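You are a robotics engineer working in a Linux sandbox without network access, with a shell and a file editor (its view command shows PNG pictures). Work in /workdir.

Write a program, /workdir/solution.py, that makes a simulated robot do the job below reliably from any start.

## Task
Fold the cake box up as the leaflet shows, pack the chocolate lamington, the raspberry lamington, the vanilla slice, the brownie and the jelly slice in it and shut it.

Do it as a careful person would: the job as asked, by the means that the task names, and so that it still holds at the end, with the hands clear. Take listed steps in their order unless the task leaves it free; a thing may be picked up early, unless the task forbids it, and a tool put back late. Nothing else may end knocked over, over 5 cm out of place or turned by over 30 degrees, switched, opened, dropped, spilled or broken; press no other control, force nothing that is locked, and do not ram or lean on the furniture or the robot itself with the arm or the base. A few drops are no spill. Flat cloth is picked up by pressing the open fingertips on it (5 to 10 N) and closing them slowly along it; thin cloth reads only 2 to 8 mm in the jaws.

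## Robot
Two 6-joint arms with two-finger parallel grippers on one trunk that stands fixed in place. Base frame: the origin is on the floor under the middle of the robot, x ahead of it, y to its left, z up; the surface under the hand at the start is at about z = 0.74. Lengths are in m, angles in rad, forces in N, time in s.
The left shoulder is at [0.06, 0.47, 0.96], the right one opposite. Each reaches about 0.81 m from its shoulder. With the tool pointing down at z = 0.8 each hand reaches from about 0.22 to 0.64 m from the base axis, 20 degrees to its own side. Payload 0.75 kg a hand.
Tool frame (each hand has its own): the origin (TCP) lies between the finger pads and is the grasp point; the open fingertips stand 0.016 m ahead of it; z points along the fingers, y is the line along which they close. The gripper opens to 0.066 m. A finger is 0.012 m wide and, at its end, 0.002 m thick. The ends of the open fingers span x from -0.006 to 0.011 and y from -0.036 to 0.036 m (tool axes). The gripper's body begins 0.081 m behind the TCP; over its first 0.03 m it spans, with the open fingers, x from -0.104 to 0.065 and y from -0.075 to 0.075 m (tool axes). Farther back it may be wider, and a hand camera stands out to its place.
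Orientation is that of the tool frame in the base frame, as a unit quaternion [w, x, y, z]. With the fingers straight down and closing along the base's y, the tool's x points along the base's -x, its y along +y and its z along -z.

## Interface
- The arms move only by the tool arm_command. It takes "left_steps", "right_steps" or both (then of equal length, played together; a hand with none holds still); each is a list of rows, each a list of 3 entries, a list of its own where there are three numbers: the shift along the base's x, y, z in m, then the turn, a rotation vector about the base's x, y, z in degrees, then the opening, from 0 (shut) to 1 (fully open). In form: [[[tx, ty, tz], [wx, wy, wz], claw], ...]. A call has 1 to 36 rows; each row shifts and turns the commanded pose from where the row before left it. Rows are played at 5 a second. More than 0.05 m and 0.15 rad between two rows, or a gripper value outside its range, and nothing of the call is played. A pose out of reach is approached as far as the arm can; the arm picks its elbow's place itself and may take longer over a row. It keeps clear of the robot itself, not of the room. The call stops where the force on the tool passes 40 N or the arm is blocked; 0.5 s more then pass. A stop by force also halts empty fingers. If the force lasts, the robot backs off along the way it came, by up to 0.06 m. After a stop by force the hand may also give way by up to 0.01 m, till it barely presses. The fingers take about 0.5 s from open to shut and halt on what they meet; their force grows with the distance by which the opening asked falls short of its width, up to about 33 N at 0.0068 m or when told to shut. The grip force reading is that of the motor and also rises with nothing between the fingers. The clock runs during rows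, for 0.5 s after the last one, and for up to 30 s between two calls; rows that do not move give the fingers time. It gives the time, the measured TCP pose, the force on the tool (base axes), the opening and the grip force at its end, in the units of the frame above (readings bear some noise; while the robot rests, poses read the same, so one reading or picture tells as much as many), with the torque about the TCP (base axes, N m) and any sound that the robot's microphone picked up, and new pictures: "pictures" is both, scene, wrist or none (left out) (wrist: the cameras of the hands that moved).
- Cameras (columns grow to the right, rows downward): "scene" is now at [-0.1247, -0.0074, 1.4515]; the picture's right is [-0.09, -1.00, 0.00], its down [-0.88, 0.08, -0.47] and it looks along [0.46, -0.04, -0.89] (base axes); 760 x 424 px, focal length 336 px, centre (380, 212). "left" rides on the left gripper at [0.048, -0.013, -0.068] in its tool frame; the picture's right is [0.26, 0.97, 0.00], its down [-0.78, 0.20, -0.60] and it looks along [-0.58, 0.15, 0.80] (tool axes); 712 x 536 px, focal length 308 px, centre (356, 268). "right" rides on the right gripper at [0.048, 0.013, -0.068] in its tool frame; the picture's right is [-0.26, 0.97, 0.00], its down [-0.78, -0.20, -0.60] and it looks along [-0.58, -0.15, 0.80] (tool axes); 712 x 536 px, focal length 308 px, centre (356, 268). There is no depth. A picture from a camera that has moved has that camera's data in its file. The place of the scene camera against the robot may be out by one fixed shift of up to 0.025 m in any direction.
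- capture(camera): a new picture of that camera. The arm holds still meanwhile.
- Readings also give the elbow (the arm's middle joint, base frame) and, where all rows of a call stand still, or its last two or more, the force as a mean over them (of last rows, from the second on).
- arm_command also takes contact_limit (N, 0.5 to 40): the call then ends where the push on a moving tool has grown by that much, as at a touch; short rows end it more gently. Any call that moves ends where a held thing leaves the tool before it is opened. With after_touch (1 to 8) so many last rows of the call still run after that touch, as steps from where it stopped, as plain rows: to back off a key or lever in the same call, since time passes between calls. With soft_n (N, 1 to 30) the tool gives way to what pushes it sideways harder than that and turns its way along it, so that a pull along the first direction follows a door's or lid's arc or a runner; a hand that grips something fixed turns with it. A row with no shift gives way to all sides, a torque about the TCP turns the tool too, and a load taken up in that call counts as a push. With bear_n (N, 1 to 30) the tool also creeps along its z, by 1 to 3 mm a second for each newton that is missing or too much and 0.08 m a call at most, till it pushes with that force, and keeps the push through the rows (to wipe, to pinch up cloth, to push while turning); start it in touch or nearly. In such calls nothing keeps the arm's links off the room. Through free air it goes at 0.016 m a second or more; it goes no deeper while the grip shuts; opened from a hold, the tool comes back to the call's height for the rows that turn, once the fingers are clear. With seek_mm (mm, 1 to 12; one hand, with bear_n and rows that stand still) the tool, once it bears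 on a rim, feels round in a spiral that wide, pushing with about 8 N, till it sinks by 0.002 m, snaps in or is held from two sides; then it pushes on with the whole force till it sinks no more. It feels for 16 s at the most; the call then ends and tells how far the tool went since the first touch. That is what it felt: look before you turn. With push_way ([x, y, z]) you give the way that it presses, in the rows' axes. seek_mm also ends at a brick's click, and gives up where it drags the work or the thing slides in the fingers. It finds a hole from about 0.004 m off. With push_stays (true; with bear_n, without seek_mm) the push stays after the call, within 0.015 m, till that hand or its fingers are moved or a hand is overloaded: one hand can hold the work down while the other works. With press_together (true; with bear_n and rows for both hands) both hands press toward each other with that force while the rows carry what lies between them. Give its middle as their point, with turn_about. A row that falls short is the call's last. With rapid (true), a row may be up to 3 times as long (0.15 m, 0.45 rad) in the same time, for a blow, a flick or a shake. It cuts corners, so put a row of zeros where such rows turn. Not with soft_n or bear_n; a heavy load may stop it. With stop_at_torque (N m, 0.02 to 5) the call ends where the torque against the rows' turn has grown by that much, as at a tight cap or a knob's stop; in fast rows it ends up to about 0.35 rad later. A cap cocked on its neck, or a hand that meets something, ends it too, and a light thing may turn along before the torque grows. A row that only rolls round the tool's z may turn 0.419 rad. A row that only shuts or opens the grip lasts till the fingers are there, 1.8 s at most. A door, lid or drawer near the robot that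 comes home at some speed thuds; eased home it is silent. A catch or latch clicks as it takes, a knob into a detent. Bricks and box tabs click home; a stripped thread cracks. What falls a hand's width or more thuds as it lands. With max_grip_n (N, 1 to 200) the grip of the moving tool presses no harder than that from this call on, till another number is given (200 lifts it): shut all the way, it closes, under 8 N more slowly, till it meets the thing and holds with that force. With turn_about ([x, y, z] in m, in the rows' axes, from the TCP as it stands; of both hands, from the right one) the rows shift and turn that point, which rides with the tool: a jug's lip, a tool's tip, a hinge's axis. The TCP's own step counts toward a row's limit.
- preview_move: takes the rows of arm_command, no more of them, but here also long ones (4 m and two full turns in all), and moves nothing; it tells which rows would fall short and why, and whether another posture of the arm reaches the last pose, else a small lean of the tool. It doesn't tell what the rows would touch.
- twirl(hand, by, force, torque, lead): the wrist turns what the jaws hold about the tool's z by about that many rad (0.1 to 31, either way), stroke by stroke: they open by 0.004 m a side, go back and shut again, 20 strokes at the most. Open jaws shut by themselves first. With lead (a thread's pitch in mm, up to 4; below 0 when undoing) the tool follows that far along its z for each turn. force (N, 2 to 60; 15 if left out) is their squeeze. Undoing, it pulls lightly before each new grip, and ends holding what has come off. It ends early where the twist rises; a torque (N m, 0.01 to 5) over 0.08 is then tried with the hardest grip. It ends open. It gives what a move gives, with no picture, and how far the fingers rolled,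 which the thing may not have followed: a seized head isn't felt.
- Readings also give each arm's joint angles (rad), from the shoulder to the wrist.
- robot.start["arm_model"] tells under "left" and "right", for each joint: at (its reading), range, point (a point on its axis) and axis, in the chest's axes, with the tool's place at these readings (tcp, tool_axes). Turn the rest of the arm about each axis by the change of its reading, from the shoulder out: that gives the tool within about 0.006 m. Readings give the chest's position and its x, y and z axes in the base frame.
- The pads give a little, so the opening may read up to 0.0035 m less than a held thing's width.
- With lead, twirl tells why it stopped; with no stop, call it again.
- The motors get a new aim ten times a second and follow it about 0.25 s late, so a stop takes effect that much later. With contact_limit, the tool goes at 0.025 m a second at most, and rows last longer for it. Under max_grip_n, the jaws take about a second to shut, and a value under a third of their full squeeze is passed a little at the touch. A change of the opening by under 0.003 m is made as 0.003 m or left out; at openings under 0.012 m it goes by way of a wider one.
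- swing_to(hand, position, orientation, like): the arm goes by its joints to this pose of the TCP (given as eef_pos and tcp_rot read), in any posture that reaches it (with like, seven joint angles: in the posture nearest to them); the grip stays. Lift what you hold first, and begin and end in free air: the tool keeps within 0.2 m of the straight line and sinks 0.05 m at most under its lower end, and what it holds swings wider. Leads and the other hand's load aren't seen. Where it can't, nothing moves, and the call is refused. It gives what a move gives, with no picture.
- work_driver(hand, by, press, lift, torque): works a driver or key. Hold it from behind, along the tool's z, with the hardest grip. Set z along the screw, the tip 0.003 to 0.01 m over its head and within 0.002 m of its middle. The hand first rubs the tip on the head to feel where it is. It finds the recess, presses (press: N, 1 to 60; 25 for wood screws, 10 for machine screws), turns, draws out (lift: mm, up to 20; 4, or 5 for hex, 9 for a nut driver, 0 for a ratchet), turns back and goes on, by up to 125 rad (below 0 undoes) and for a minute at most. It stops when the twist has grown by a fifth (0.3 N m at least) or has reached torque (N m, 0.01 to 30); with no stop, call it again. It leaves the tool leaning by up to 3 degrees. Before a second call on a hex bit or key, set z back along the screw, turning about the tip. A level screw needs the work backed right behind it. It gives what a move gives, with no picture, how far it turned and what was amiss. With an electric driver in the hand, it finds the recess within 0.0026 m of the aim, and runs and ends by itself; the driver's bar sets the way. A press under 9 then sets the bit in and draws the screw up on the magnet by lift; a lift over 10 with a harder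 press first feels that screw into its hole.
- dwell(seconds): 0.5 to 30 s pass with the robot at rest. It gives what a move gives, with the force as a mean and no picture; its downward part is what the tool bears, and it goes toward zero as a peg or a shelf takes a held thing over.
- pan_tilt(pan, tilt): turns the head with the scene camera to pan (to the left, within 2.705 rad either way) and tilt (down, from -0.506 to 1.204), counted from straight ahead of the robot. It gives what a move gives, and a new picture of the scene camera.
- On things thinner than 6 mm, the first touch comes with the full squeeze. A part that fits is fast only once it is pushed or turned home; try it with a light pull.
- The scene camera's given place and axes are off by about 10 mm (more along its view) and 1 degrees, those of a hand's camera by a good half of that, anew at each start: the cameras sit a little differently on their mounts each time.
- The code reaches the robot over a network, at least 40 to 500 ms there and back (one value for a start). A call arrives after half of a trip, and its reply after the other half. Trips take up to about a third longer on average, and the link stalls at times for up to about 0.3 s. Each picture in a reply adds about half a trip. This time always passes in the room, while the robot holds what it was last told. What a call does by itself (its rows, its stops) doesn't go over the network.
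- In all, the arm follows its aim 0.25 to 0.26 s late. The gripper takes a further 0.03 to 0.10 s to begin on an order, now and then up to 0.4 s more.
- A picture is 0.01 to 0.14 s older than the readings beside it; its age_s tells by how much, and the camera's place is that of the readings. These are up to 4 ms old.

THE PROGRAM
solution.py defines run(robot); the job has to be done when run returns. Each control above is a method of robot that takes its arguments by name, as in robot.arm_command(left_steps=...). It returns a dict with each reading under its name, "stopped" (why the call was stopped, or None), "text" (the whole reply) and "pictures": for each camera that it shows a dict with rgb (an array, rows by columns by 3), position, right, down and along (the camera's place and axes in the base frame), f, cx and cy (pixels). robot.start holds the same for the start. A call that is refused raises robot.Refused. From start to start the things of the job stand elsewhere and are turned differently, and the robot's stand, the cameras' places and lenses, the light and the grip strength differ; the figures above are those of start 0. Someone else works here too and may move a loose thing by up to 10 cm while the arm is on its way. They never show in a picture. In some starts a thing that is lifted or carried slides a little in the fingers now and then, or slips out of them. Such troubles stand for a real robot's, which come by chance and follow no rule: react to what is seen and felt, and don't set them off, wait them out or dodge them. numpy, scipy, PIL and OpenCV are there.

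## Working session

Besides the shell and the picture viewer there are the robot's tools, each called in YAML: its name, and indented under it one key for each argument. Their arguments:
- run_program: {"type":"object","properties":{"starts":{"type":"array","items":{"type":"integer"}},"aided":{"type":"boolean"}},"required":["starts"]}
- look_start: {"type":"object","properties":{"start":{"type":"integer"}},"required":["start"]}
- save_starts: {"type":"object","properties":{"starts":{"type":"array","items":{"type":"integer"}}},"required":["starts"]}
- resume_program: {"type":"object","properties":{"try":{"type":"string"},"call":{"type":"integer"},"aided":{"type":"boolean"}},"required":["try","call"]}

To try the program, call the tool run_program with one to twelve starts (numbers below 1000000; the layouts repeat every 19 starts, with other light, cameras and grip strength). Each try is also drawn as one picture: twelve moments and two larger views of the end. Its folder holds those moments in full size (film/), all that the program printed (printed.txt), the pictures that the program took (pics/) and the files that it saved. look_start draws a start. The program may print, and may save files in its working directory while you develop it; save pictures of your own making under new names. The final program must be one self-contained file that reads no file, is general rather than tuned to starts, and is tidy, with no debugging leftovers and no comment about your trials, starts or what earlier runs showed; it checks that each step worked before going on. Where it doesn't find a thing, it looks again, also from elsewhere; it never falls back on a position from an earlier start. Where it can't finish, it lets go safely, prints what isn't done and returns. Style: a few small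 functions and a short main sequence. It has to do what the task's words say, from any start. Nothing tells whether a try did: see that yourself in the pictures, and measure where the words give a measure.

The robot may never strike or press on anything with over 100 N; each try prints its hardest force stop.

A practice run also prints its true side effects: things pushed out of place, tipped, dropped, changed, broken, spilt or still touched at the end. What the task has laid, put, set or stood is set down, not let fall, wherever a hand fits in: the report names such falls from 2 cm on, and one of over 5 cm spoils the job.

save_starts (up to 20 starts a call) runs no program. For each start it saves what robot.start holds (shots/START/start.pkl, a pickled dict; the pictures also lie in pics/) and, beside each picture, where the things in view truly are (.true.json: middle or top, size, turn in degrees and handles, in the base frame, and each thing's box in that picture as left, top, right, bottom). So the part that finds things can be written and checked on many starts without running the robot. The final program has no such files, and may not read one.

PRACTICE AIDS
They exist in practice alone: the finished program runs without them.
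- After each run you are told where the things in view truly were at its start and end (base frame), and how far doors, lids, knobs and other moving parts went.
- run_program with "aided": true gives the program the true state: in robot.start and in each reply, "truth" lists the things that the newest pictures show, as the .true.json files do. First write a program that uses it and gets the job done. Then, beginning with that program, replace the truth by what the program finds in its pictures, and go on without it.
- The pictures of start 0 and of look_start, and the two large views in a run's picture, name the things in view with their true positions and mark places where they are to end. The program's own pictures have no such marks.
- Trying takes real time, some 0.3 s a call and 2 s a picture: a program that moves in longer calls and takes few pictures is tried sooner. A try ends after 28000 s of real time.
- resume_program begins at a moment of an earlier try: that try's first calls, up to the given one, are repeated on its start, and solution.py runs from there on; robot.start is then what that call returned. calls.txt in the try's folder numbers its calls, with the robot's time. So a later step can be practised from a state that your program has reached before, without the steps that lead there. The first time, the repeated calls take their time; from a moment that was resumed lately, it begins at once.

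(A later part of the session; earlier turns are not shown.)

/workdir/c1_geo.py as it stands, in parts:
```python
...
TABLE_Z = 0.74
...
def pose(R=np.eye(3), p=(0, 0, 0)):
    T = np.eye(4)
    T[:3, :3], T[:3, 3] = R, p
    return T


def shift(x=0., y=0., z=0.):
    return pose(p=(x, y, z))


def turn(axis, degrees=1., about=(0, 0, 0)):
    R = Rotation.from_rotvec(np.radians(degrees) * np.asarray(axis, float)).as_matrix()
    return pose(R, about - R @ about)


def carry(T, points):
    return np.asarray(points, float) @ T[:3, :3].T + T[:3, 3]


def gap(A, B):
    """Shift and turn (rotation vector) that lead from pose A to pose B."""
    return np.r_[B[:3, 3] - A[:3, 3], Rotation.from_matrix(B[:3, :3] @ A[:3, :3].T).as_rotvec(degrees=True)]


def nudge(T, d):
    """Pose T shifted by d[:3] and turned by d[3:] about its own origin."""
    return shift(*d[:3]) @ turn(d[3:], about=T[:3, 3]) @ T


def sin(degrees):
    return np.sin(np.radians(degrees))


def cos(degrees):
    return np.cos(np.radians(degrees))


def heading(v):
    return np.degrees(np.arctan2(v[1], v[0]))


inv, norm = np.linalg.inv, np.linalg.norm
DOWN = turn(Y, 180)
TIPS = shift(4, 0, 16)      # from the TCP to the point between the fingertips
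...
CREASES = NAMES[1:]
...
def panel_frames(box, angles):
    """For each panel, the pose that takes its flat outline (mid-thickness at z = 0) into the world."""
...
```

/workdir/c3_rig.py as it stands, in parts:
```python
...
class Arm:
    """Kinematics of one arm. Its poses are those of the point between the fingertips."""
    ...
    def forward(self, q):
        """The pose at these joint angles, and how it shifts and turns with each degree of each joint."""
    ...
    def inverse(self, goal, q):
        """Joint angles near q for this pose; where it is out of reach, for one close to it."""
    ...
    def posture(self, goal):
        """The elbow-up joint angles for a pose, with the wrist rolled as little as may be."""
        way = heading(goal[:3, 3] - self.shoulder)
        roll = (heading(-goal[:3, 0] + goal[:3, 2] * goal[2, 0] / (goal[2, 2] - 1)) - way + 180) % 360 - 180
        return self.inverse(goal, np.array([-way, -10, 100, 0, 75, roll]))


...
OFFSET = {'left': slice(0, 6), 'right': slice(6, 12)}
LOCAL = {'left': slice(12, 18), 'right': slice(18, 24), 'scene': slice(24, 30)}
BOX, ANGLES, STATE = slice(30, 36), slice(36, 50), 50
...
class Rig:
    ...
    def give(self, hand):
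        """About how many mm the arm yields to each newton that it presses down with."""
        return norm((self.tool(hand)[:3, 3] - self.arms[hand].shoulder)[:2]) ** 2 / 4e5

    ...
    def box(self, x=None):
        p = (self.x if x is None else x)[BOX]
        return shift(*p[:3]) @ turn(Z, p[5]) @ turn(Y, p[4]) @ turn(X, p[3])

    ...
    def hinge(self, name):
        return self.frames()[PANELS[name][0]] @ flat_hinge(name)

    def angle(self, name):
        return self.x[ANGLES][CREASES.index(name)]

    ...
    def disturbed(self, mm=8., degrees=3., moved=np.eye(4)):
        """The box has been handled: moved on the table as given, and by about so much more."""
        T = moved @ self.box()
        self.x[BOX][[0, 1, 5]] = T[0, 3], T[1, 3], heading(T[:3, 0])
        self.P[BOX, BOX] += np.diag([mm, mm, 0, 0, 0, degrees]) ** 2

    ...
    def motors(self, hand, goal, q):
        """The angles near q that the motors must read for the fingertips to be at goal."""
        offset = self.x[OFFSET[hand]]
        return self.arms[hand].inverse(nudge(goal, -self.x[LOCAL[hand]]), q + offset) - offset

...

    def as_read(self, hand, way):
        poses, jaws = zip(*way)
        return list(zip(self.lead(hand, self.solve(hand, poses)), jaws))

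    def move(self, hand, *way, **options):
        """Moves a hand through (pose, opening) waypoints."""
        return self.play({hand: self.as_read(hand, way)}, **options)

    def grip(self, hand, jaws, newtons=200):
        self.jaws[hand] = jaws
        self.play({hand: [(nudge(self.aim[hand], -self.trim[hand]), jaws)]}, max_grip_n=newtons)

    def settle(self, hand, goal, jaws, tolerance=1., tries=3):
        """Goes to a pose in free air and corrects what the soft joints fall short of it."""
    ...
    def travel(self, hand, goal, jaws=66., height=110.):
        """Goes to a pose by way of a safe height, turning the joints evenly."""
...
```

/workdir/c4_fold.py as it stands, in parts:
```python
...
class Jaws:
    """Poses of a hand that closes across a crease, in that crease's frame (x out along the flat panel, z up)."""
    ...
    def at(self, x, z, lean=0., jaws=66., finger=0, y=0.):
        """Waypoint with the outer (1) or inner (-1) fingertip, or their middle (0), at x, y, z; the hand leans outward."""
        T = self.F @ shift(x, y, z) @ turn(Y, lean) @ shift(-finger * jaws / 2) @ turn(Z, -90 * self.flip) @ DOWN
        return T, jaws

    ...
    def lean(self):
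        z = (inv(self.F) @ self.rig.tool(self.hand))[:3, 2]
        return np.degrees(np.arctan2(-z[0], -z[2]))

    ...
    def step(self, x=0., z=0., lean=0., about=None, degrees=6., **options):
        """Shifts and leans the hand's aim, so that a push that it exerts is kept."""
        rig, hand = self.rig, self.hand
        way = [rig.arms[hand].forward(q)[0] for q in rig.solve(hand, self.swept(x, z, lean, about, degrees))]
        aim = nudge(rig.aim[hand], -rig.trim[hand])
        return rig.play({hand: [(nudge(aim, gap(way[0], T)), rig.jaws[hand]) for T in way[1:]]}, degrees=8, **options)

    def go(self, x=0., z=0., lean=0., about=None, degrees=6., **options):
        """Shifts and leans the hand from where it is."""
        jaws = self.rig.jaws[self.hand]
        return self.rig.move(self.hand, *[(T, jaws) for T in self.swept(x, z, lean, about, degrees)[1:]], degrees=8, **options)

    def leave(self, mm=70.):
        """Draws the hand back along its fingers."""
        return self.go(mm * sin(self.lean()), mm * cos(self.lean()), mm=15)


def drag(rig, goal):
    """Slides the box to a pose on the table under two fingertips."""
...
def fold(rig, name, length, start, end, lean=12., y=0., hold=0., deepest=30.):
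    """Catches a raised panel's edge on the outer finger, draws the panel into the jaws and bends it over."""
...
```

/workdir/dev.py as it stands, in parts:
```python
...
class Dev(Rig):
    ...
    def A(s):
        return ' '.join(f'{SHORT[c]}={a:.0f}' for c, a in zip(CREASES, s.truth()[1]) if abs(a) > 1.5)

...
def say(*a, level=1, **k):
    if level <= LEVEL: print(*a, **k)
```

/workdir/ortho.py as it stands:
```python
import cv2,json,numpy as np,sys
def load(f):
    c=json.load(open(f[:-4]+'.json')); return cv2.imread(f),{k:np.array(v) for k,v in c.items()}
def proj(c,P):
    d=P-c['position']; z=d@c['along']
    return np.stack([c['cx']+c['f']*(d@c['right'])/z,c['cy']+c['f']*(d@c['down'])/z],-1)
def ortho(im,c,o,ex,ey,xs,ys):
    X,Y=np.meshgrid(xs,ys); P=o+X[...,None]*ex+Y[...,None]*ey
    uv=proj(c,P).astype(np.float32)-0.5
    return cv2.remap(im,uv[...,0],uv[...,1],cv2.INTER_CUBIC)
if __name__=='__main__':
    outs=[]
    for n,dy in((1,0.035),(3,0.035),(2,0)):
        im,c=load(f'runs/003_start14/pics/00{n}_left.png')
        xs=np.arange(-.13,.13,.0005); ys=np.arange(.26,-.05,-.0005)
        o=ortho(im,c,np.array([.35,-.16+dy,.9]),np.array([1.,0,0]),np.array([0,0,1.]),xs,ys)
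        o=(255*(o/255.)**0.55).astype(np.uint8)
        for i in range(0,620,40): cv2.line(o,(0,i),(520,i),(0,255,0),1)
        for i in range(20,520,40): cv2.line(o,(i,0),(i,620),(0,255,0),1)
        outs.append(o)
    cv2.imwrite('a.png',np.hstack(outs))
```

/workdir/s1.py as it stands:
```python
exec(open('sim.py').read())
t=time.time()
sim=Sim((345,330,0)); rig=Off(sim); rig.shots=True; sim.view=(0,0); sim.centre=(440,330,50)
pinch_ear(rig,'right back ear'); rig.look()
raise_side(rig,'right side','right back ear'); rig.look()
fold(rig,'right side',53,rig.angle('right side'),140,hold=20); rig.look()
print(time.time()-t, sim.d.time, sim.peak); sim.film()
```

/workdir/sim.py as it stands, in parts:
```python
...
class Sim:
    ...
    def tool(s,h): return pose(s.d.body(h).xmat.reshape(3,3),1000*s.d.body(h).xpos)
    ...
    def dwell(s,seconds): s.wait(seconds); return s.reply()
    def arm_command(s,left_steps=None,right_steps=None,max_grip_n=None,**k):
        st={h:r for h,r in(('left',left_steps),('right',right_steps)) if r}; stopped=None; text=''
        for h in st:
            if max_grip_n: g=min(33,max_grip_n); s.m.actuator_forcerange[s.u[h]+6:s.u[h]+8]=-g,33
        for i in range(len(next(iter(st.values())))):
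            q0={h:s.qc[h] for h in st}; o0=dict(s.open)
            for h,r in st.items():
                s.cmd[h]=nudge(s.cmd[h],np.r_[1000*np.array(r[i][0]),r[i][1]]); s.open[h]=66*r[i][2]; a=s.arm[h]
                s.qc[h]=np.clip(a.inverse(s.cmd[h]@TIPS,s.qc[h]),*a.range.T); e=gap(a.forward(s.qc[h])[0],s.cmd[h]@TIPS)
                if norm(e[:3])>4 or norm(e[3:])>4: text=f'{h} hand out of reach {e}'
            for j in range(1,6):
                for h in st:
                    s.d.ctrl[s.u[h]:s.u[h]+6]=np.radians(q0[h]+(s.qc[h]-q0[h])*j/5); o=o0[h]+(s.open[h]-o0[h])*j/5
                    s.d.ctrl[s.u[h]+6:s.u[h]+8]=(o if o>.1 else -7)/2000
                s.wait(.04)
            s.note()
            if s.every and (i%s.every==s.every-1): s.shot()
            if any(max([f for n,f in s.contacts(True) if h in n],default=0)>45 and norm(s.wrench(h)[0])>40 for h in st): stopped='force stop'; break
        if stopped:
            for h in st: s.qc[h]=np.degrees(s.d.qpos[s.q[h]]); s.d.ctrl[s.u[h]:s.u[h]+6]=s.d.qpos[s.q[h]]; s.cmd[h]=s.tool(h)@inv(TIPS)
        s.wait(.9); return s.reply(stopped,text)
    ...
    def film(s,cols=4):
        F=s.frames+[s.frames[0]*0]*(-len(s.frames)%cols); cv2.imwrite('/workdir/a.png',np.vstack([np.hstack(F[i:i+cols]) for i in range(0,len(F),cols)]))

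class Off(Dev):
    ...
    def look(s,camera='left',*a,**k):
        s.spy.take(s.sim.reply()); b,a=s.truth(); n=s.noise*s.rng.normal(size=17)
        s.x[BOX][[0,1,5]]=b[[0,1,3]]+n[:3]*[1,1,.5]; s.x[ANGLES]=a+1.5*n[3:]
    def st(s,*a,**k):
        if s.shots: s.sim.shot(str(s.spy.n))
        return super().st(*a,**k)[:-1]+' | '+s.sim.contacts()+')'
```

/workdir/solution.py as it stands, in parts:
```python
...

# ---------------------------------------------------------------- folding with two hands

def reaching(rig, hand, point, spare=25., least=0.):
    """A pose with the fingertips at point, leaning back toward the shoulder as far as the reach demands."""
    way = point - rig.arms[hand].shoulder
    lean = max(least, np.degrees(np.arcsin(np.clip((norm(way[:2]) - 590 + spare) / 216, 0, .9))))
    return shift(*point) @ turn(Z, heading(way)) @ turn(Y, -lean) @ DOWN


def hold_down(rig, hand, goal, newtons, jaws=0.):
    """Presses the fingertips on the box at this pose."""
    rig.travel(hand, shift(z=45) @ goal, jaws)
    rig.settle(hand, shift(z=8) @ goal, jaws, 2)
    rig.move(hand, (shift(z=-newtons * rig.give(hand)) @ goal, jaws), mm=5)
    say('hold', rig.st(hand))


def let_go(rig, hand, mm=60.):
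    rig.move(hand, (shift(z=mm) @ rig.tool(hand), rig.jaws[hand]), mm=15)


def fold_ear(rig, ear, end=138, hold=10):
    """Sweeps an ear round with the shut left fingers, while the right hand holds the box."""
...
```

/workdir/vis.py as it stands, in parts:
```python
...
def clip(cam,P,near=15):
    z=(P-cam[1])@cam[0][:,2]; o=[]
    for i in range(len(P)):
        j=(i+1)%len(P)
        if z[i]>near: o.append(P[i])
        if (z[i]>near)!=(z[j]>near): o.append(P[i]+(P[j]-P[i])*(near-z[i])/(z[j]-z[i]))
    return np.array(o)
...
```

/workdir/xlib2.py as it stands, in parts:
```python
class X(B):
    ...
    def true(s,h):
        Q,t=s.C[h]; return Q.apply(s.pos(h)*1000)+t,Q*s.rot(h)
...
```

View /workdir/a.png

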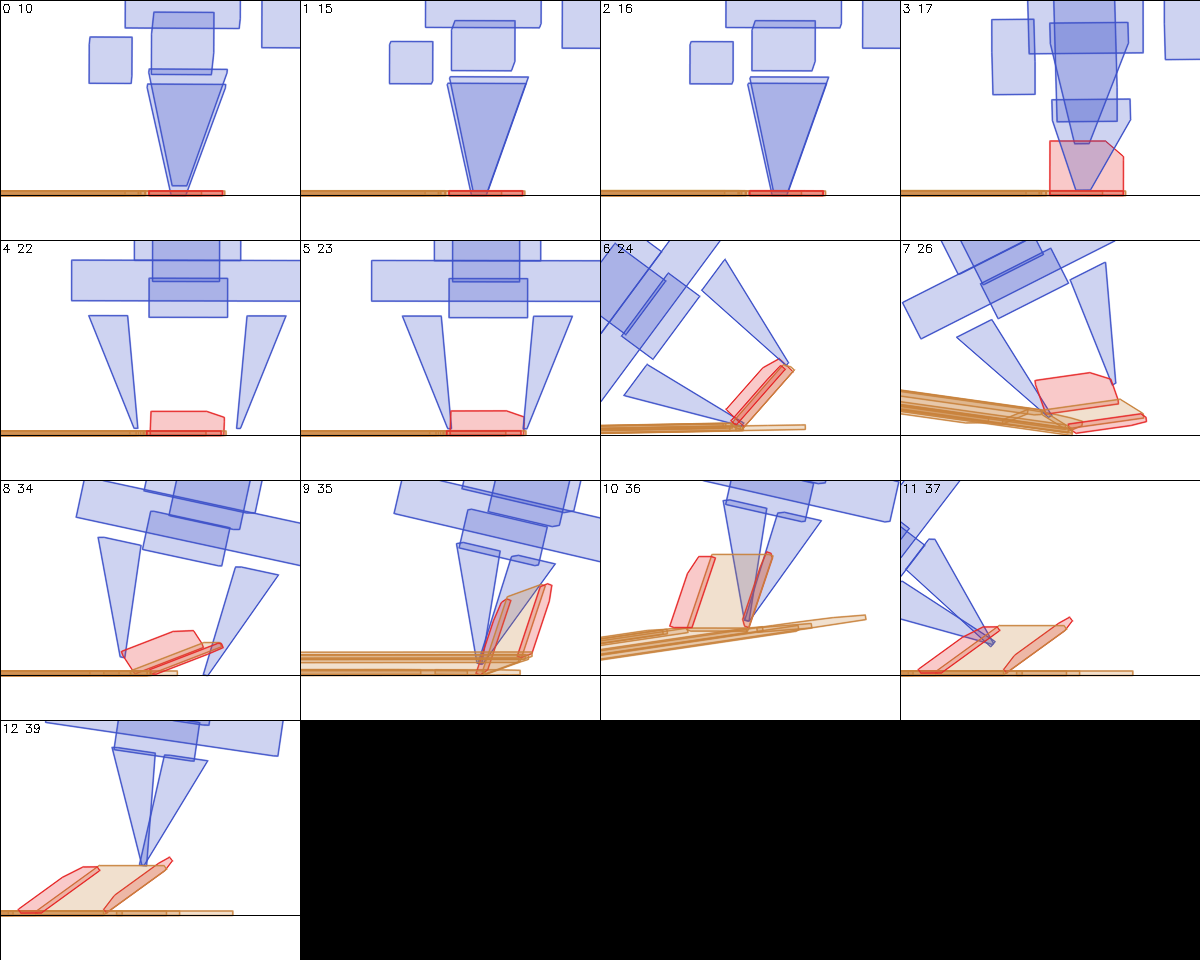

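```bash
cd /workdir
cat > c5_front.py <<'EOF'


def ear_grasp(rig, ear, angles):
    """Upright hand poses that hold an ear from above at these angles, the way round that suits the wrist best."""
    def grasp(angle, half_turn):
        T = rig.hinge(ear) @ turn(Y, -angle)
        p = carry(T, (40, 0, 0))
        return shift(p[0], p[1], 30) @ turn(Z, heading(T[:3, 0]) + half_turn) @ DOWN

    return max(([grasp(a, half_turn) for a in angles] for half_turn in (0, 180)), key=lambda way: rig.margin('left', way))


def take(rig, goal, jaws=30., height=90.):
    """Comes down on an upright wall with the left hand and grips it."""
    rig.travel('left', shift(z=42) @ goal, jaws, height)
    rig.settle('left', shift(z=30) @ goal, jaws, 1.5)
    rig.move('left', (goal, jaws))
    rig.grip('left', 0)


def fold_ear(rig, ear, end=140, hold=20):
    """Turns an ear in between the fingers, pressing the box on the table so that it cannot turn along."""
    start = rig.angle(ear)
    angles = np.linspace(start, end, 15)
    way = ear_grasp(rig, ear, angles)
    take(rig, way[0])
    say('ear', rig.st('left'), end='')
    down = 2 + 14 * rig.give('left')
    rig.move('left', *[(shift(z=-down * min(1, .3 + a / 50)) @ T, 0) for a, T in zip(angles, way)], degrees=10)
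    say(rig.st('left'), end='')
    rig.now.update(rig.robot.dwell(seconds=hold))
    rig.move('left', *[(shift(z=-down) @ T, 0) for a, T in zip(angles[::-1], way[::-1]) if a > 85], degrees=10)
    say(rig.st('left'), end='')
    rig.grip('left', 30)
    rig.move('left', (shift(z=60) @ rig.tool('left'), 30))
    rig.disturbed()
    say('=>', rig.A())


def start_wall(rig, wall, ear, tilt=52, hold=20):
    """Gives a flat wall its first bend: holds the box by an ear and tips it over that wall's crease."""
    hand = Jaws(rig, lambda: rig.hinge(wall))
    take(rig, ear_grasp(rig, ear, [rig.angle(ear)])[0])
    say('tip', rig.st('left'), end='')
    hand.go(z=-4 * rig.give('left'), lean=tilt, about=(0, 0, 1.5))
    say(rig.st('left'), end='')
    rig.now.update(rig.robot.dwell(seconds=hold))
    hand.go(z=2, lean=-hand.lean(), about=(0, 0, 1.5))
    say(rig.st('left'), end='')
    rig.grip('left', 30)
    rig.move('left', (shift(z=60) @ rig.tool('left'), 30))
    rig.disturbed()
    say('=>', rig.A())
EOF
python3 - <<'EOF'
s=open('c3_rig.py').read()
s=s.replace('''    def as_read(self, hand, way):''','''    def margin(self, hand, poses):
        """By how many degrees the joints stay inside their ranges along these poses; below 0 if out of reach."""
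        arm = self.arms[hand]
        q, least = arm.posture(poses[0]), 180
        for goal in poses:
            q = self.motors(hand, goal, q)
            missed = norm(gap(arm.forward(q + self.x[OFFSET[hand]])[0], nudge(goal, -self.x[LOCAL[hand]])))
            least = min(least, *(q - arm.range[:, 0]), *(arm.range[:, 1] - q), 180 if missed < 1 else -missed)
        return least

    def as_read(self, hand, way):''')
open('c3_rig.py','w').write(s)
EOF
cat > s2.py <<'EOF'
exec(open('sim.py').read())
sim=Sim((400,330,0),dict(RS=86,LS=88)); rig=Off(sim); rig.shots=True; sim.view=(0,60); sim.centre=(400,240,50); sim.zoom=1
fold_ear(rig,'right front ear'); rig.look()
fold_ear(rig,'left front ear'); rig.look()
sim.view=(90,0)
start_wall(rig,'front wall','left front ear'); rig.look(); rig.st('left')
print(sim.d.time, sim.peak); sim.film()
EOF
python3 s2.py
```

```text
ear  [6](95,-132,28 w2 g33 F0,0,4 b3,-1,0 y0 RS=88 LS=88 | Lf+1/RFE:29 Lf-1/RFE:34) [7](66,-70,25 w2 g33 F-7,2,12 b144,20,-0 y-69 RS=91 LS=88 RFE=71 | RFE/FW:3 Lf+1/RFE:32 Lf-1/RFE:34) [9](56,-98,21 w2 g33 F-2,1,6 b158,-8,-0 y-91 RS=90 LS=88 | Lf+1/RFE:32 Lf-1/RFE:33)=> RS=86 LS=88 RFE=7
ear  [15](-96,-132,30 w2 g33 F-1,-1,6 b-4,-1,-0 y-0 RS=86 LS=90 RFE=7 | Lf+1/LFE:33 Lf-1/LFE:33) [16](-57,-60,26 w2 g33 F1,-3,7 b-101,40,-0 y53 RS=86 LS=91 RFE=7 LFE=87 | Lf+1/LFE:36 Lf-1/LFE:33) [18](-53,-93,25 w2 g33 F2,11,-6 b-161,-12,1 y97 RS=86 LS=88 RFE=7 LFE=-6 | Lf+1/LS:13 Lf-1/LS:4 Lf+1/LFE:20 Lf-1/LFE:29)=> RS=86 LS=88 RFE=7 LFE=8
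tip  [24](-88,-134,29 w2 g33 F-1,0,6 b-2,-1,-0 y1 RS=86 LS=88 RFE=7 LFE=8 | Lf+1/LFE:33 Lf-1/LFE:33) [25](-69,-136,21 w2 g33 F-9,6,20 b40,-26,6 y-13 RS=81 LS=84 RFE=9 LFE=17 FW=2 BW=-3 LID=-2 | RFE/FW:4 RFE/WT:5 Lf+1/LFE:38 Lf-1/LFE:32) [27](-74,-110,40 w2 g33 F6,-2,-5 b15,14,16 y-0 RS=86 LS=87 RFE=7 LFE=7 LID=5 | Lf+1/LFE:31 Lf-1/LFE:39)=> RS=86 LS=88 RFE=7 LFE=8
112.69999999991875 {'left cam/table': 11}
```

```bash
cd /workdir; cat maps.py; python3 maps.py; python3 - <<'EOF'
import json
for t in json.load(open('/workdir/shots/3/pics/000_scene.true.json')): 
    if 'cake box ' not in t['name']: print(t)
EOF
```

```text
import cv2,json,numpy as np
from ortho import *
outs=[]
for n in range(19):
    im,c=load(f'shots/{n}/pics/000_scene.png')
    s=0.003
    ys=np.arange(.8,-.45,-s); xs=np.arange(.85,.13,-s)
    o=ortho(im,c,np.array([0,0,.74]),np.array([0,1.,0]),np.array([1.,0,0]),ys,xs)
    px=lambda x,y:(int((.8-y)/s),int((.85-x)/s))
    for r,col in((.6,(0,255,0)),(.74,(0,255,255))):
        cv2.circle(o,px(.06,-.47),int(r/s),col,1)
    cv2.circle(o,px(.06,.47),int(.6/s),(255,128,0),1)
    cv2.putText(o,str(n),(5,20),0,.7,(0,0,255),2)
    outs.append(o)
outs.append(o*0)
cv2.imwrite('a.png',np.vstack([np.hstack(outs[i:i+4]) for i in range(0,20,4)]))Traceback (most recent call last):
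  File "<stdin>", line 3, in <module>
TypeError: string indices must be integers, not 'str'
```

View /workdir/a.png

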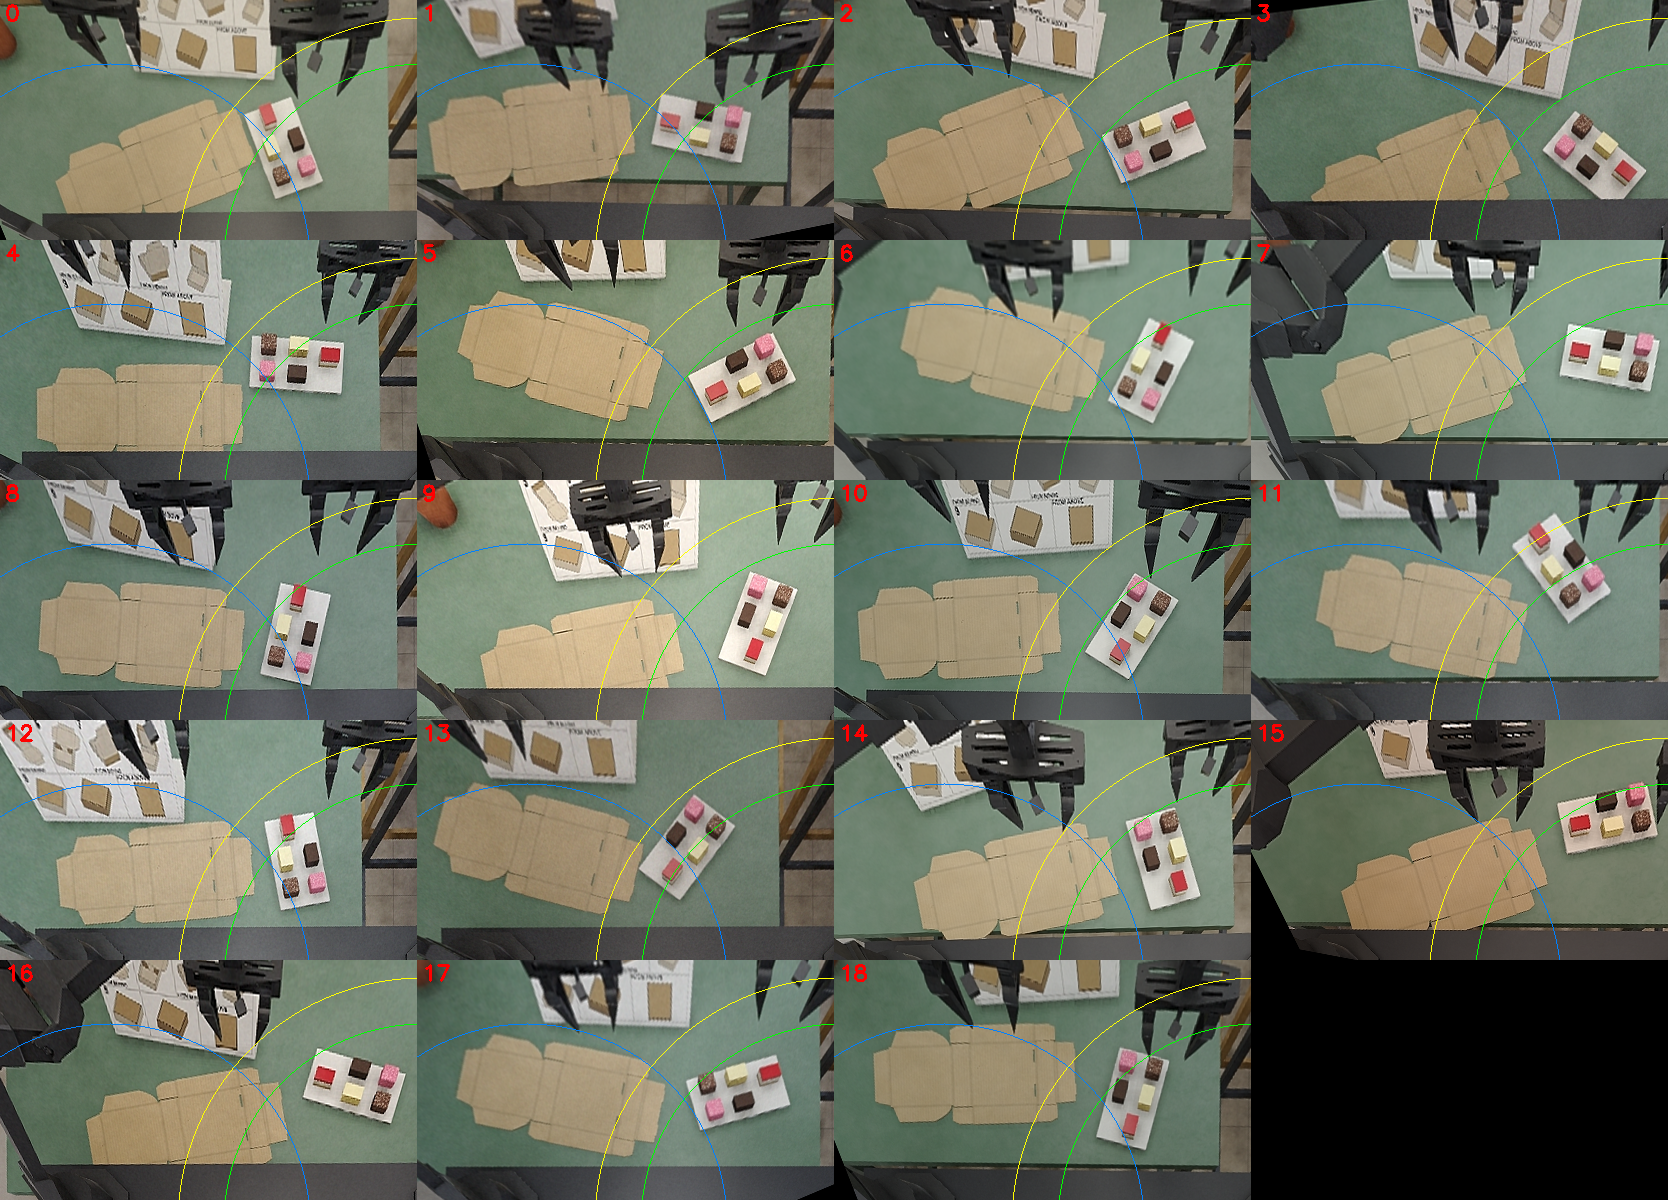

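```bash
cd /workdir; python3 - <<'EOF'
s=open('c5_front.py').read()
a=s.index('def fold_ear'); b=s.index('def start_wall')
s=s[:a]+'''def fold_ear(rig, ear, end=140, hold=20):
    """Turns an ear in between the left fingers, while the right hand keeps the box from turning along."""
    angles = np.linspace(rig.angle(ear), end, 15)
    way = ear_grasp(rig, ear, angles)
    take(rig, way[0])
    say('ear', rig.st('left'), end='')
    rig.move('left', *[(T, 0) for T in way], degrees=10)
    say(rig.st('left'), end='')
    rig.now.update(rig.robot.dwell(seconds=hold))
    rig.move('left', *[(T, 0) for a, T in zip(angles[::-1], way[::-1]) if a > 85], degrees=10)
    say(rig.st('left'), end='')
    rig.grip('left', 30)
    rig.move('left', (shift(z=60) @ rig.tool('left'), 30))
    rig.disturbed()
    say('=>', rig.A())


'''+s[b:]+'''

def on_inner_wall(rig, x, along, wall, roll):
    """The point on the inner wall's outside, so far from its crease, with the front creases at these angles."""
    angles = dict(zip(CREASES, rig.x[ANGLES]), **{'front wall': wall, 'wall top': roll, 'inner wall': roll})
    return carry(panel_frames(rig.box(), angles.values())['inner wall'], (x, -156.5 - along, -1.5))


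def push_over(rig):
    """The right hand pushes the front wall upright and its inner wall over, while the left holds the base down."""
    wall, roll = rig.angle('front wall'), (rig.angle('wall top') + rig.angle('inner wall')) / 2
    stages = [(w, roll) for w in np.linspace(wall, 92, 6)] + [(92, r) for r in np.linspace(roll, 57, 7)[1:]]
    points = [on_inner_wall(rig, -45, 30, *stage) + 5 * Z for stage in stages]
    R = reaching(rig, 'right', points[-1], least=40)[:3, :3]
    rig.travel('right', pose(R, points[0] - 25 * rig.box()[:3, 1] + 10 * Z), 0, 90)
    rig.settle('right', pose(R, points[0] - 12 * rig.box()[:3, 1]), 0, 2)
    hold_down(rig, 'left', rig.box() @ shift(0, 50, 3) @ DOWN, 22, 66)
    rig.move('right', *[(pose(R, p), 0) for p in points[:6]])
    say(rig.st('right'), end='')
    sink = 9 * rig.give('right')
    rig.move('right', *[(pose(R, p - sink * i / 5 * Z), 0) for i, p in enumerate(points[6:])])
    say(rig.st('right'), end='')
    rig.now.update(rig.robot.dwell(seconds=20))
    let_go(rig, 'left', 90)
    say(rig.st('right'))


def lock_front(rig):
    """The left hand straddles the bent-over wall, folds it shut and presses its tabs into the slots."""
    hand = Jaws(rig, lambda: rig.hinge('front wall'), camera_side=(-1, 0, 0))

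    def straddling(slope, up=0.):
        inner, outer = -7 - 36 * cos(slope) - 1.5 * sin(slope), 1.5 + 18 * cos(slope)
        return hand.at(outer, 53 - 36 * sin(slope) + up, 0, outer - inner, 1, 45)

    rig.settle('left', *straddling(15, 28), tolerance=1.5)
    rig.move('left', *[straddling(a, -3) for a in (15, 30, 45)])
    say('lock', rig.st('left'), end='')
    rig.move('right', (rig.tool('right') @ shift(-25, 0, -70), 0))
    rig.move('left', *[straddling(a, -3) for a in (55, 65, 75, 85)], mm=5)
    say(rig.st('left'), end='')
    rig.grip('left', 0)
    say(rig.st('left'), end='')
    hand.step(z=-15 * rig.give('left'))
    say(rig.st('left'), end='')
    rig.grip('left', 36)
    hand.leave(70)
    rig.disturbed()
    say('=>', rig.A())
'''
s='''

# ---------------------------------------------------------------- folding with two hands

def reaching(rig, hand, point, spare=12., least=0.):
    """A pose with the fingertips at point, leaning back toward the shoulder as far as the reach demands."""
    way = point - rig.arms[hand].shoulder
    lean = max(least, np.degrees(np.arcsin(np.clip((norm(way[:2]) - 603 + spare) / 216, 0, .9))))
    return shift(*point) @ turn(Z, heading(way)) @ turn(Y, -lean) @ DOWN


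def hold_down(rig, hand, goal, newtons, jaws=0.):
    """Presses the fingertips on the box at this pose."""
    rig.travel(hand, shift(z=45) @ goal, jaws)
    rig.settle(hand, shift(z=8) @ goal, jaws, 2)
    rig.move(hand, (shift(z=-newtons * rig.give(hand)) @ goal, jaws), mm=5)
    say('hold', rig.st(hand))


def let_go(rig, hand, mm=60.):
    rig.move(hand, (shift(z=mm) @ rig.tool(hand), rig.jaws[hand]), mm=15)
'''+s
open('c5_front.py','w').write(s)
EOF
cat > s2.py <<'EOF'
exec(open('sim.py').read())
sim=Sim((400,310,0),dict(RS=86,LS=88)); rig=Off(sim); sim.view=(0,60); sim.centre=(400,240,60); sim.zoom=1
for ear,x in(('right front ear',-55),('left front ear',55)):
    hold_down(rig,'right',reaching(rig,'right',carry(rig.box(),(x,-193,3))),8)
    fold_ear(rig,ear); let_go(rig,'right'); rig.look()
rig.travel('right',shift(330,-150,200)@DOWN)
drag(rig,shift(400,400))
sim.view=(90,0); rig.shots=True; sim.centre=(400,310,70)
start_wall(rig,'front wall','left front ear',tilt=44); rig.look()
fold(rig,'front wall',110,rig.angle('front wall'),100,lean=25); rig.look(); rig.st('left')
print(sim.d.time, sim.peak); sim.film()
EOF
python3 s2.py
```

```text
hold  [6](-53,-189,4 w0 g14 F-8,-17,7 b0,3,-0 y0 RS=86 LS=88 | Rf+1/IW:3 Rf-1/IW:3)
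ear  [13](94,-134,30 w2 g33 F-0,0,4 b3,5,0 y-0 RS=88 LS=88 | Lf+1/RFE:33 Lf-1/RFE:33) [14](67,-68,32 w2 g33 F-9,4,5 b15,2,-0 y-7 RS=89 LS=88 RFE=132 | Lf+1/RFE:34 Lf-1/RFE:31 Rf+1/IW:3 Rf-1/IW:3) [16](55,-93,31 w2 g33 F-11,7,4 b136,13,3 y-81 RS=87 LS=88 RFE=10 | Rf-1/table:3 Lf+1/RS:10 Lf-1/RS:7 Lf+1/RFE:26 Lf-1/RFE:26)=> RS=86 LS=88 RFE=24
  [20] right hand out of reach [ -3.   -7.2 -37.4  -2.6   1.1  -0. ]
  [21] right hand out of reach [ -16.1  -39.3 -216.4  -14.7    6.    -0. ]
  [22] right hand out of reach [ -40.5 -100.9 -499.9  -49.4   19.8    0. ]
  [23] right hand out of reach [ -69.1 -167.5 -815.9  -97.5   41.1    2.4]
  [24] right hand out of reach [  -96.6  -231.5 -1120.3  -148.2    65.3     6. ]
  [25] right hand out of reach [ -107.8  -255.9 -1279.4   161.6   -72.8    -6.8]
hold  [25](13,-166,301 w0 g14 F-95,61,16 b0,0,-0 y-0 RS=86 LS=88 RFE=24 | )
ear  [30](-97,-131,30 w2 g33 F-1,-1,7 b-5,-0,-0 y-1 RS=86 LS=90 RFE=24 | Lf+1/LFE:32 Lf-1/LFE:32) [31](-66,-61,31 w2 g33 F-2,-5,6 b-215,-58,0 y123 RS=86 LS=87 RFE=24 LFE=17 | Lf+1/LFE:38 Lf-1/LFE:38) [33](-53,-92,31 w2 g33 F4,9,-5 b-184,-60,0 y120 RS=86 LS=91 RFE=24 LFE=-30 | Lf-1/LS:23 Lf+1/LFE:34 Lf-1/LFE:5)=> RS=86 LS=88 RFE=24 LFE=-17
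  [36] right hand out of reach [ -113.8  -266.2 -1212.1  -162.8    73.9     6.9]
  [37] right hand out of reach [ -560.1  -264.  -1241.4    39.6   -88.4     4. ]
 [40](-0,-0,3 w66 g0 F-3,2,16 b0,-0,-0 y-0 RS=86 LS=88 RFE=24 LFE=-17 | Lf+1/base:8 Lf-1/base:9)
 [42](-94,-44,3 w66 g0 F2,0,11 b-85,-32,-0 y-8 RS=86 LS=88 RFE=24 LFE=-17 | Lf+1/base:11 Lf-1/base:5)
drag [ 0.5 16.8  0.   0.   0.  31.5]
tip  [47](-106,-131,29 w2 g33 F-1,1,6 b-0,-4,0 y-2 RS=86 LS=89 RFE=24 LFE=-16 | Lf+1/LFE:33 Lf-1/LFE:33) [48](-100,-138,22 w2 g33 F-3,6,23 b5,-10,9 y-2 RS=81 LS=94 RFE=25 LFE=-16 FW=6 BW=-4 LID=-2 | RFE/FW:2 Lf+1/LFE:32 Lf-1/LFE:38) [50](-97,-123,40 w0 g30 F4,-10,-5 b5,10,31 y0 RS=86 LS=89 RFE=24 LFE=-18 LID=3 | Lf+1/LFE:30 Lf-1/LFE:30)=> RS=86 LS=88 RFE=24 LFE=-17
fold d-1  [60](110,-0,-0 w25 g0 F22,11,-5 b-0,0,-0 y-0 RS=86 LS=88 RFE=24 LFE=-17 | ) [61](106,1,0 w0 g14 F18,10,-1 b-0,5,-0 y0 RS=86 LS=88 RFE=24 LFE=-17 | Lf-1/IW:2) [62](55,0,95 w0 g14 F16,9,-2 b-0,5,-0 y0 RS=86 LS=88 RFE=24 LFE=-17 | ) [63](-20,1,108 w0 g14 F8,9,-3 b-0,5,-0 y0 RS=86 LS=88 RFE=24 LFE=-17 | ) [64](69,1,81 w0 g14 F-27,-14,2 b-0,5,-0 y0 RS=86 LS=88 RFE=24 LFE=-17 | )=> RS=86 LS=88 RFE=24 LFE=-17
220.80000000032618 {'left cam/right d405': 3, 'left d405/table': 3}
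```

```bash
cd /workdir; python3 - <<'EOF'
s=open('sim.py').read()
s=s.replace("        if stopped:\n","        if stopped or text:\n")
open('sim.py','w').write(s)
EOF
sed -i 's/(x,-193,3))),8)/(x,-180,3)),least=25),18)/' s2.py; python3 s2.py
```

```text
hold  [6](-51,-171,5 w0 g14 F-10,-22,17 b2,8,0 y0 RS=86 LS=88 | Rf+1/IW:9 Rf-1/IW:9)
ear  [13](95,-132,30 w2 g33 F-0,1,4 b2,10,-0 y0 RS=88 LS=88 | Lf+1/RFE:34 Lf-1/RFE:34 Rf+1/IW:8 Rf-1/IW:8) [14](71,-59,32 w2 g33 F-10,6,5 b18,3,0 y-4 RS=88 LS=88 RFE=134 | Lf+1/RFE:33 Lf-1/RFE:36 Rf+1/IW:5 Rf-1/IW:6) [16](52,-99,32 w2 g33 F-10,6,5 b21,2,-0 y-6 RS=88 LS=88 RFE=85 | Lf+1/RFE:33 Lf-1/RFE:33 Rf+1/IW:5 Rf-1/IW:5)=> RS=86 LS=88 RFE=79
  [21] right hand out of reach [ -3.1  -4.6 -18.8  -1.3   0.8   0. ]
  [22] right hand out of reach [ -7.5 -11.7 -44.3  -3.1   2.   -0. ]
  [23] right hand out of reach [ -4.8  -7.7 -28.4  -2.    1.2  -0. ]
  [24] right hand out of reach [ -9.  -14.2 -56.   -3.9   2.5  -0. ]
  [25] right hand out of reach [-12.8 -19.3 -77.   -5.1   3.4  -0. ]
hold  [25](79,-168,57 w0 g14 F-1,-2,-0 b0,0,-0 y-0 RS=86 LS=88 RFE=79 | Lrail/Rd405:4)
ear  [32](-0,-35,35 w0 g14 F13,34,17 b0,0,-0 y-0 RS=86 LS=88 RFE=79 | Ld405/Rd405:35) [33](-80,-80,24 w0 g14 F9,-6,-6 b-1,0,-0 y-0 RS=86 LS=87 RFE=79 | ) [35](-66,-109,22 w0 g14 F-9,7,6 b-1,0,-0 y-0 RS=86 LS=88 RFE=79 | )=> RS=86 LS=88 RFE=79
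 [44](-0,0,3 w66 g0 F-12,4,19 b2,0,-0 y0 RS=86 LS=88 RFE=79 | Lf+1/base:6 Lf-1/base:7)
 [46](-27,91,3 w66 g0 F0,-1,11 b-29,85,-0 y-4 RS=86 LS=88 RFE=79 | Lf+1/base:2)
drag [-2.8 -2.6  0.   0.   0.  -9.8]
tip  [52](-95,-134,30 w2 g33 F-2,1,8 b-2,-2,-0 y-0 RS=86 LS=88 RFE=79 | Lf+1/LFE:29 Lf-1/LFE:34) [53](-89,-135,22 w2 g33 F-8,5,33 b2,-5,2 y-1 RS=86 LS=92 RFE=79 LFE=3 | LFE/FW:5 LFE/WT:9 Lf+1/LFE:31 Lf-1/LFE:35) [55](-91,-119,41 w2 g33 F8,-5,-7 b10,-33,12 y-6 RS=86 LS=88 RFE=79 LFE=5 LID=3 | Lf+1/LS:10 Lf-1/LS:4 Lf+1/LFE:24 Lf-1/LFE:28)=> RS=86 LS=88 RFE=79
fold d-1  [64](110,1,-0 w25 g0 F-1,-2,5 b-0,0,-0 y-0 RS=86 LS=88 RFE=79 | Lf-1/table:2) [65](106,0,0 w0 g14 F-3,-3,4 b1,5,-0 y-0 RS=86 LS=88 RFE=79 | ) [66](55,0,95 w0 g14 F8,10,-4 b1,5,-0 y-0 RS=86 LS=88 RFE=79 | ) [67](-20,0,108 w0 g14 F2,12,-3 b1,5,-0 y-0 RS=86 LS=88 RFE=79 | ) [68](70,-0,82 w0 g14 F-9,-10,4 b1,5,-0 y-0 RS=86 LS=88 RFE=79 | )=> RS=86 LS=88 RFE=79
207.0000000002603 {'left rail/right d405': 18, 'left d405/right d405': 39, 'left d405/right f+1': 4}
```

```bash
cd /workdir; cat > t6.py <<'EOF'
exec(open('sim.py').read())
np.set_printoptions(precision=2)
for hand in('left','right'):
  D=[];Tq=[]
  for f in sorted(glob.glob('runs/03[5-7]*/states.pkl'))+sorted(glob.glob('runs/029*/states.pkl')):
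    log=pickle.load(open(f,'rb')); last=None
    for n,b in log.items():
        st=pickle.loads(b); now=st['now']; a=Arm(now,hand)
        R=Rotation.from_quat(np.roll(now[hand+'_tcp_rot'],-1)).as_matrix(); T=pose(R,1000*(np.array(now[hand+'_eef_pos'])-TABLE_Z*Z))@TIPS
        q=a.inverse(T,np.degrees(now[hand+'_joint angles'])[Arm.JOINTS]); qa=a.inverse(st['state']['aim'][hand],q)
        if last is not None and norm(q-last)<.01: continue
        last=q
        J=a.forward(q)[1]; J=np.r_[np.degrees(J[:3])/1000,J[3:]]
        F=np.array(now[hand+'_force']); M=np.array(now[hand+'_wrist_torque'])-np.cross(R@TIPS[:3,3]/1000,F)
        if norm(qa-q)<1e-3 or abs(qa-q).max()>15: continue
        D.append(np.radians(qa-q)); Tq.append(-J.T@np.r_[F,M])
  D,Tq=np.array(D),np.array(Tq); print(hand,len(D))
  for i in range(6):
    c=np.polyfit(D[:,i],Tq[:,i],1); print(i,c,'resid',np.std(Tq[:,i]-np.polyval(c,D[:,i])).round(2),'spread',np.std(Tq[:,i]).round(2),'corr',np.corrcoef(D[:,i],Tq[:,i])[0,1].round(2), 'dq range',np.degrees(np.percentile(D[:,i],[5,50,95])))
EOF
python3 t6.py
```

```text
left 204
0 [23.59 -0.15] resid 0.28 spread 0.31 corr 0.44 dq range [-0.06  0.38  0.75]
1 [82.21 -0.16] resid 1.61 spread 2.03 corr 0.61 dq range [-1.09  0.61  2.03]
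2 [12.31  0.31] resid 1.26 spread 1.28 corr 0.13 dq range [-1.6  -0.15  1.  ]
3 [2.47 0.02] resid 0.16 spread 0.16 corr 0.22 dq range [-1.75 -0.78  0.43]
4 [-1.32 -0.11] resid 0.88 spread 0.88 corr -0.03 dq range [-2.97 -0.53  1.04]
5 [ 1.12 -0.02] resid 0.08 spread 0.08 corr 0.22 dq range [-0.33  0.93  2.19]
right 91
0 [ 8.81 -0.  ] resid 0.3 spread 0.3 corr 0.1 dq range [-0.1   0.01  0.4 ]
1 [48.71 -0.04] resid 0.76 spread 1.02 corr 0.67 dq range [-1.75  0.    0.39]
2 [15.52 -0.04] resid 0.76 spread 0.82 corr 0.37 dq range [-1.15 -0.08  0.16]
3 [-0.22 -0.01] resid 0.07 spread 0.07 corr -0.09 dq range [-3.51  0.    0.21]
4 [-17.68  -0.07] resid 0.42 spread 0.46 corr -0.37 dq range [-0.34 -0.06  0.69]
5 [ 0.08 -0.  ] resid 0.03 spread 0.03 corr 0.07 dq range [-0.07  0.02  3.64]
```

```bash
cd /workdir; cat >> t6.py <<'EOF'
  d,t=np.diff(D,axis=0),np.diff(Tq,axis=0)
  for i in range(6):
    m=abs(d[:,i])<.06; c=np.polyfit(d[m,i],t[m,i],1); print('  diff',i,c,np.corrcoef(d[m,i],t[m,i])[0,1].round(2))
  if hand=='left':
    for k in range(60,84): print(np.degrees(D[k]),Tq[k])
EOF
python3 t6.py | grep -v resid
```

```text
left 204
  diff 0 [35.49  0.  ] 0.43
  diff 1 [80.48  0.02] 0.6
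  diff 2 [106.02  -0.  ] 0.59
  diff 3 [10.6 -0. ] 0.44
  diff 4 [15.3   0.01] 0.18
  diff 5 [ 4.56 -0.  ] 0.56
[ 0.11  0.93 -0.56 -0.31  0.12  0.03] [-0.04 -0.15 -0.75 -0.01 -0.4   0.  ]
[ 0.16  1.15 -0.71 -0.47  0.44  0.17] [ 0.14  1.38  1.3  -0.    0.29 -0.02]
[ 0.17  1.09 -0.65 -0.49  0.2   0.3 ] [ 0.6   0.19 -0.29  0.17 -0.22 -0.01]
[ 0.09  1.21 -0.87 -0.38  0.41  0.06] [-0.49  1.12  0.55 -0.19 -0.07  0.02]
[ 0.09  0.98 -0.94 -0.37  0.32  0.05] [-0.05 -0.14 -1.2   0.01 -0.68  0.02]
[ 0.09  0.92 -1.52 -0.46  0.26 -0.02] [ 0.03 -0.8  -2.36  0.06 -1.39  0.  ]
[ 0.1   0.75 -1.1  -0.41  0.09  0.08] [-0.02 -0.37 -2.38 -0.02 -1.52  0.02]
[ 0.12  0.67 -0.99 -0.43  0.04  0.22] [ 0.12 -0.6  -2.1   0.12 -1.21  0.04]
[ 0.1   0.72 -0.11 -0.41  0.13  0.19] [-0.35  0.9   1.09 -0.19  0.55 -0.03]
[ 0.12  0.74 -0.14 -0.46  0.06  0.12] [-0.1   0.87  0.78 -0.07  0.31 -0.02]
[ 0.09  0.71 -0.69 -0.29  0.43  0.02] [0.17 0.25 0.35 0.08 0.23 0.02]
[ 0.42  1.39  1.06 -1.35 -3.22  1.46] [-0.01  0.74  0.76  0.01  0.05  0.02]
[ 0.5   0.19  0.96 -1.69 -2.87  1.86] [-0.08 -0.11  1.42 -0.03  0.78  0.02]
[ 0.67  0.02  0.98 -1.85 -2.84  2.22] [-0.1  -0.2   1.15  0.03  0.71  0.05]
[ 0.63  0.08  0.98 -1.36 -3.07  1.82] [ 0.34 -0.3   1.15  0.1   0.74 -0.03]
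[ 0.64 -0.21  1.03 -1.58 -3.11  1.89] [-0.01 -0.34  0.77 -0.01  0.54  0.01]
[ 0.64 -0.17  0.92 -1.76 -2.92  2.02] [ 0.09 -0.4   0.64 -0.02  0.68 -0.04]
[ 0.6  -0.1   0.94 -1.6  -2.96  1.95] [ 0.01 -0.7   0.06 -0.05  0.39 -0.01]
[ 0.64  1.08  0.99 -1.85 -3.07  2.26] [-0.15  0.3   0.1   0.02 -0.19  0.04]
[ 0.55  1.02  0.98 -1.5  -3.06  1.67] [-0.    0.51  0.03 -0.06 -0.17 -0.03]
[ 0.54  1.06  0.97 -1.66 -3.08  1.95] [ 0.04  0.36 -0.01  0.04 -0.26 -0.01]
[ 0.59  1.13  0.93 -1.42 -3.07  1.99] [ 0.26  0.42  0.08  0.04 -0.08 -0.06]
[ 0.62  1.06  0.92 -1.67 -2.87  1.9 ] [-0.24 -0.03 -0.5  -0.08 -0.16  0.01]
[ 0.61  0.88  0.45 -1.77 -2.95  2.12] [ 0.02 -0.22 -1.43  0.07 -0.73  0.02]
right 91
  diff 0 [14.12 -0.01] 0.06
  diff 1 [77.47  0.01] 0.77
  diff 2 [47.74  0.02] 0.35
  diff 3 [0.54 0.  ] 0.06
  diff 4 [16.    0.01] 0.13
  diff 5 [0.18 0.  ] 0.04
```

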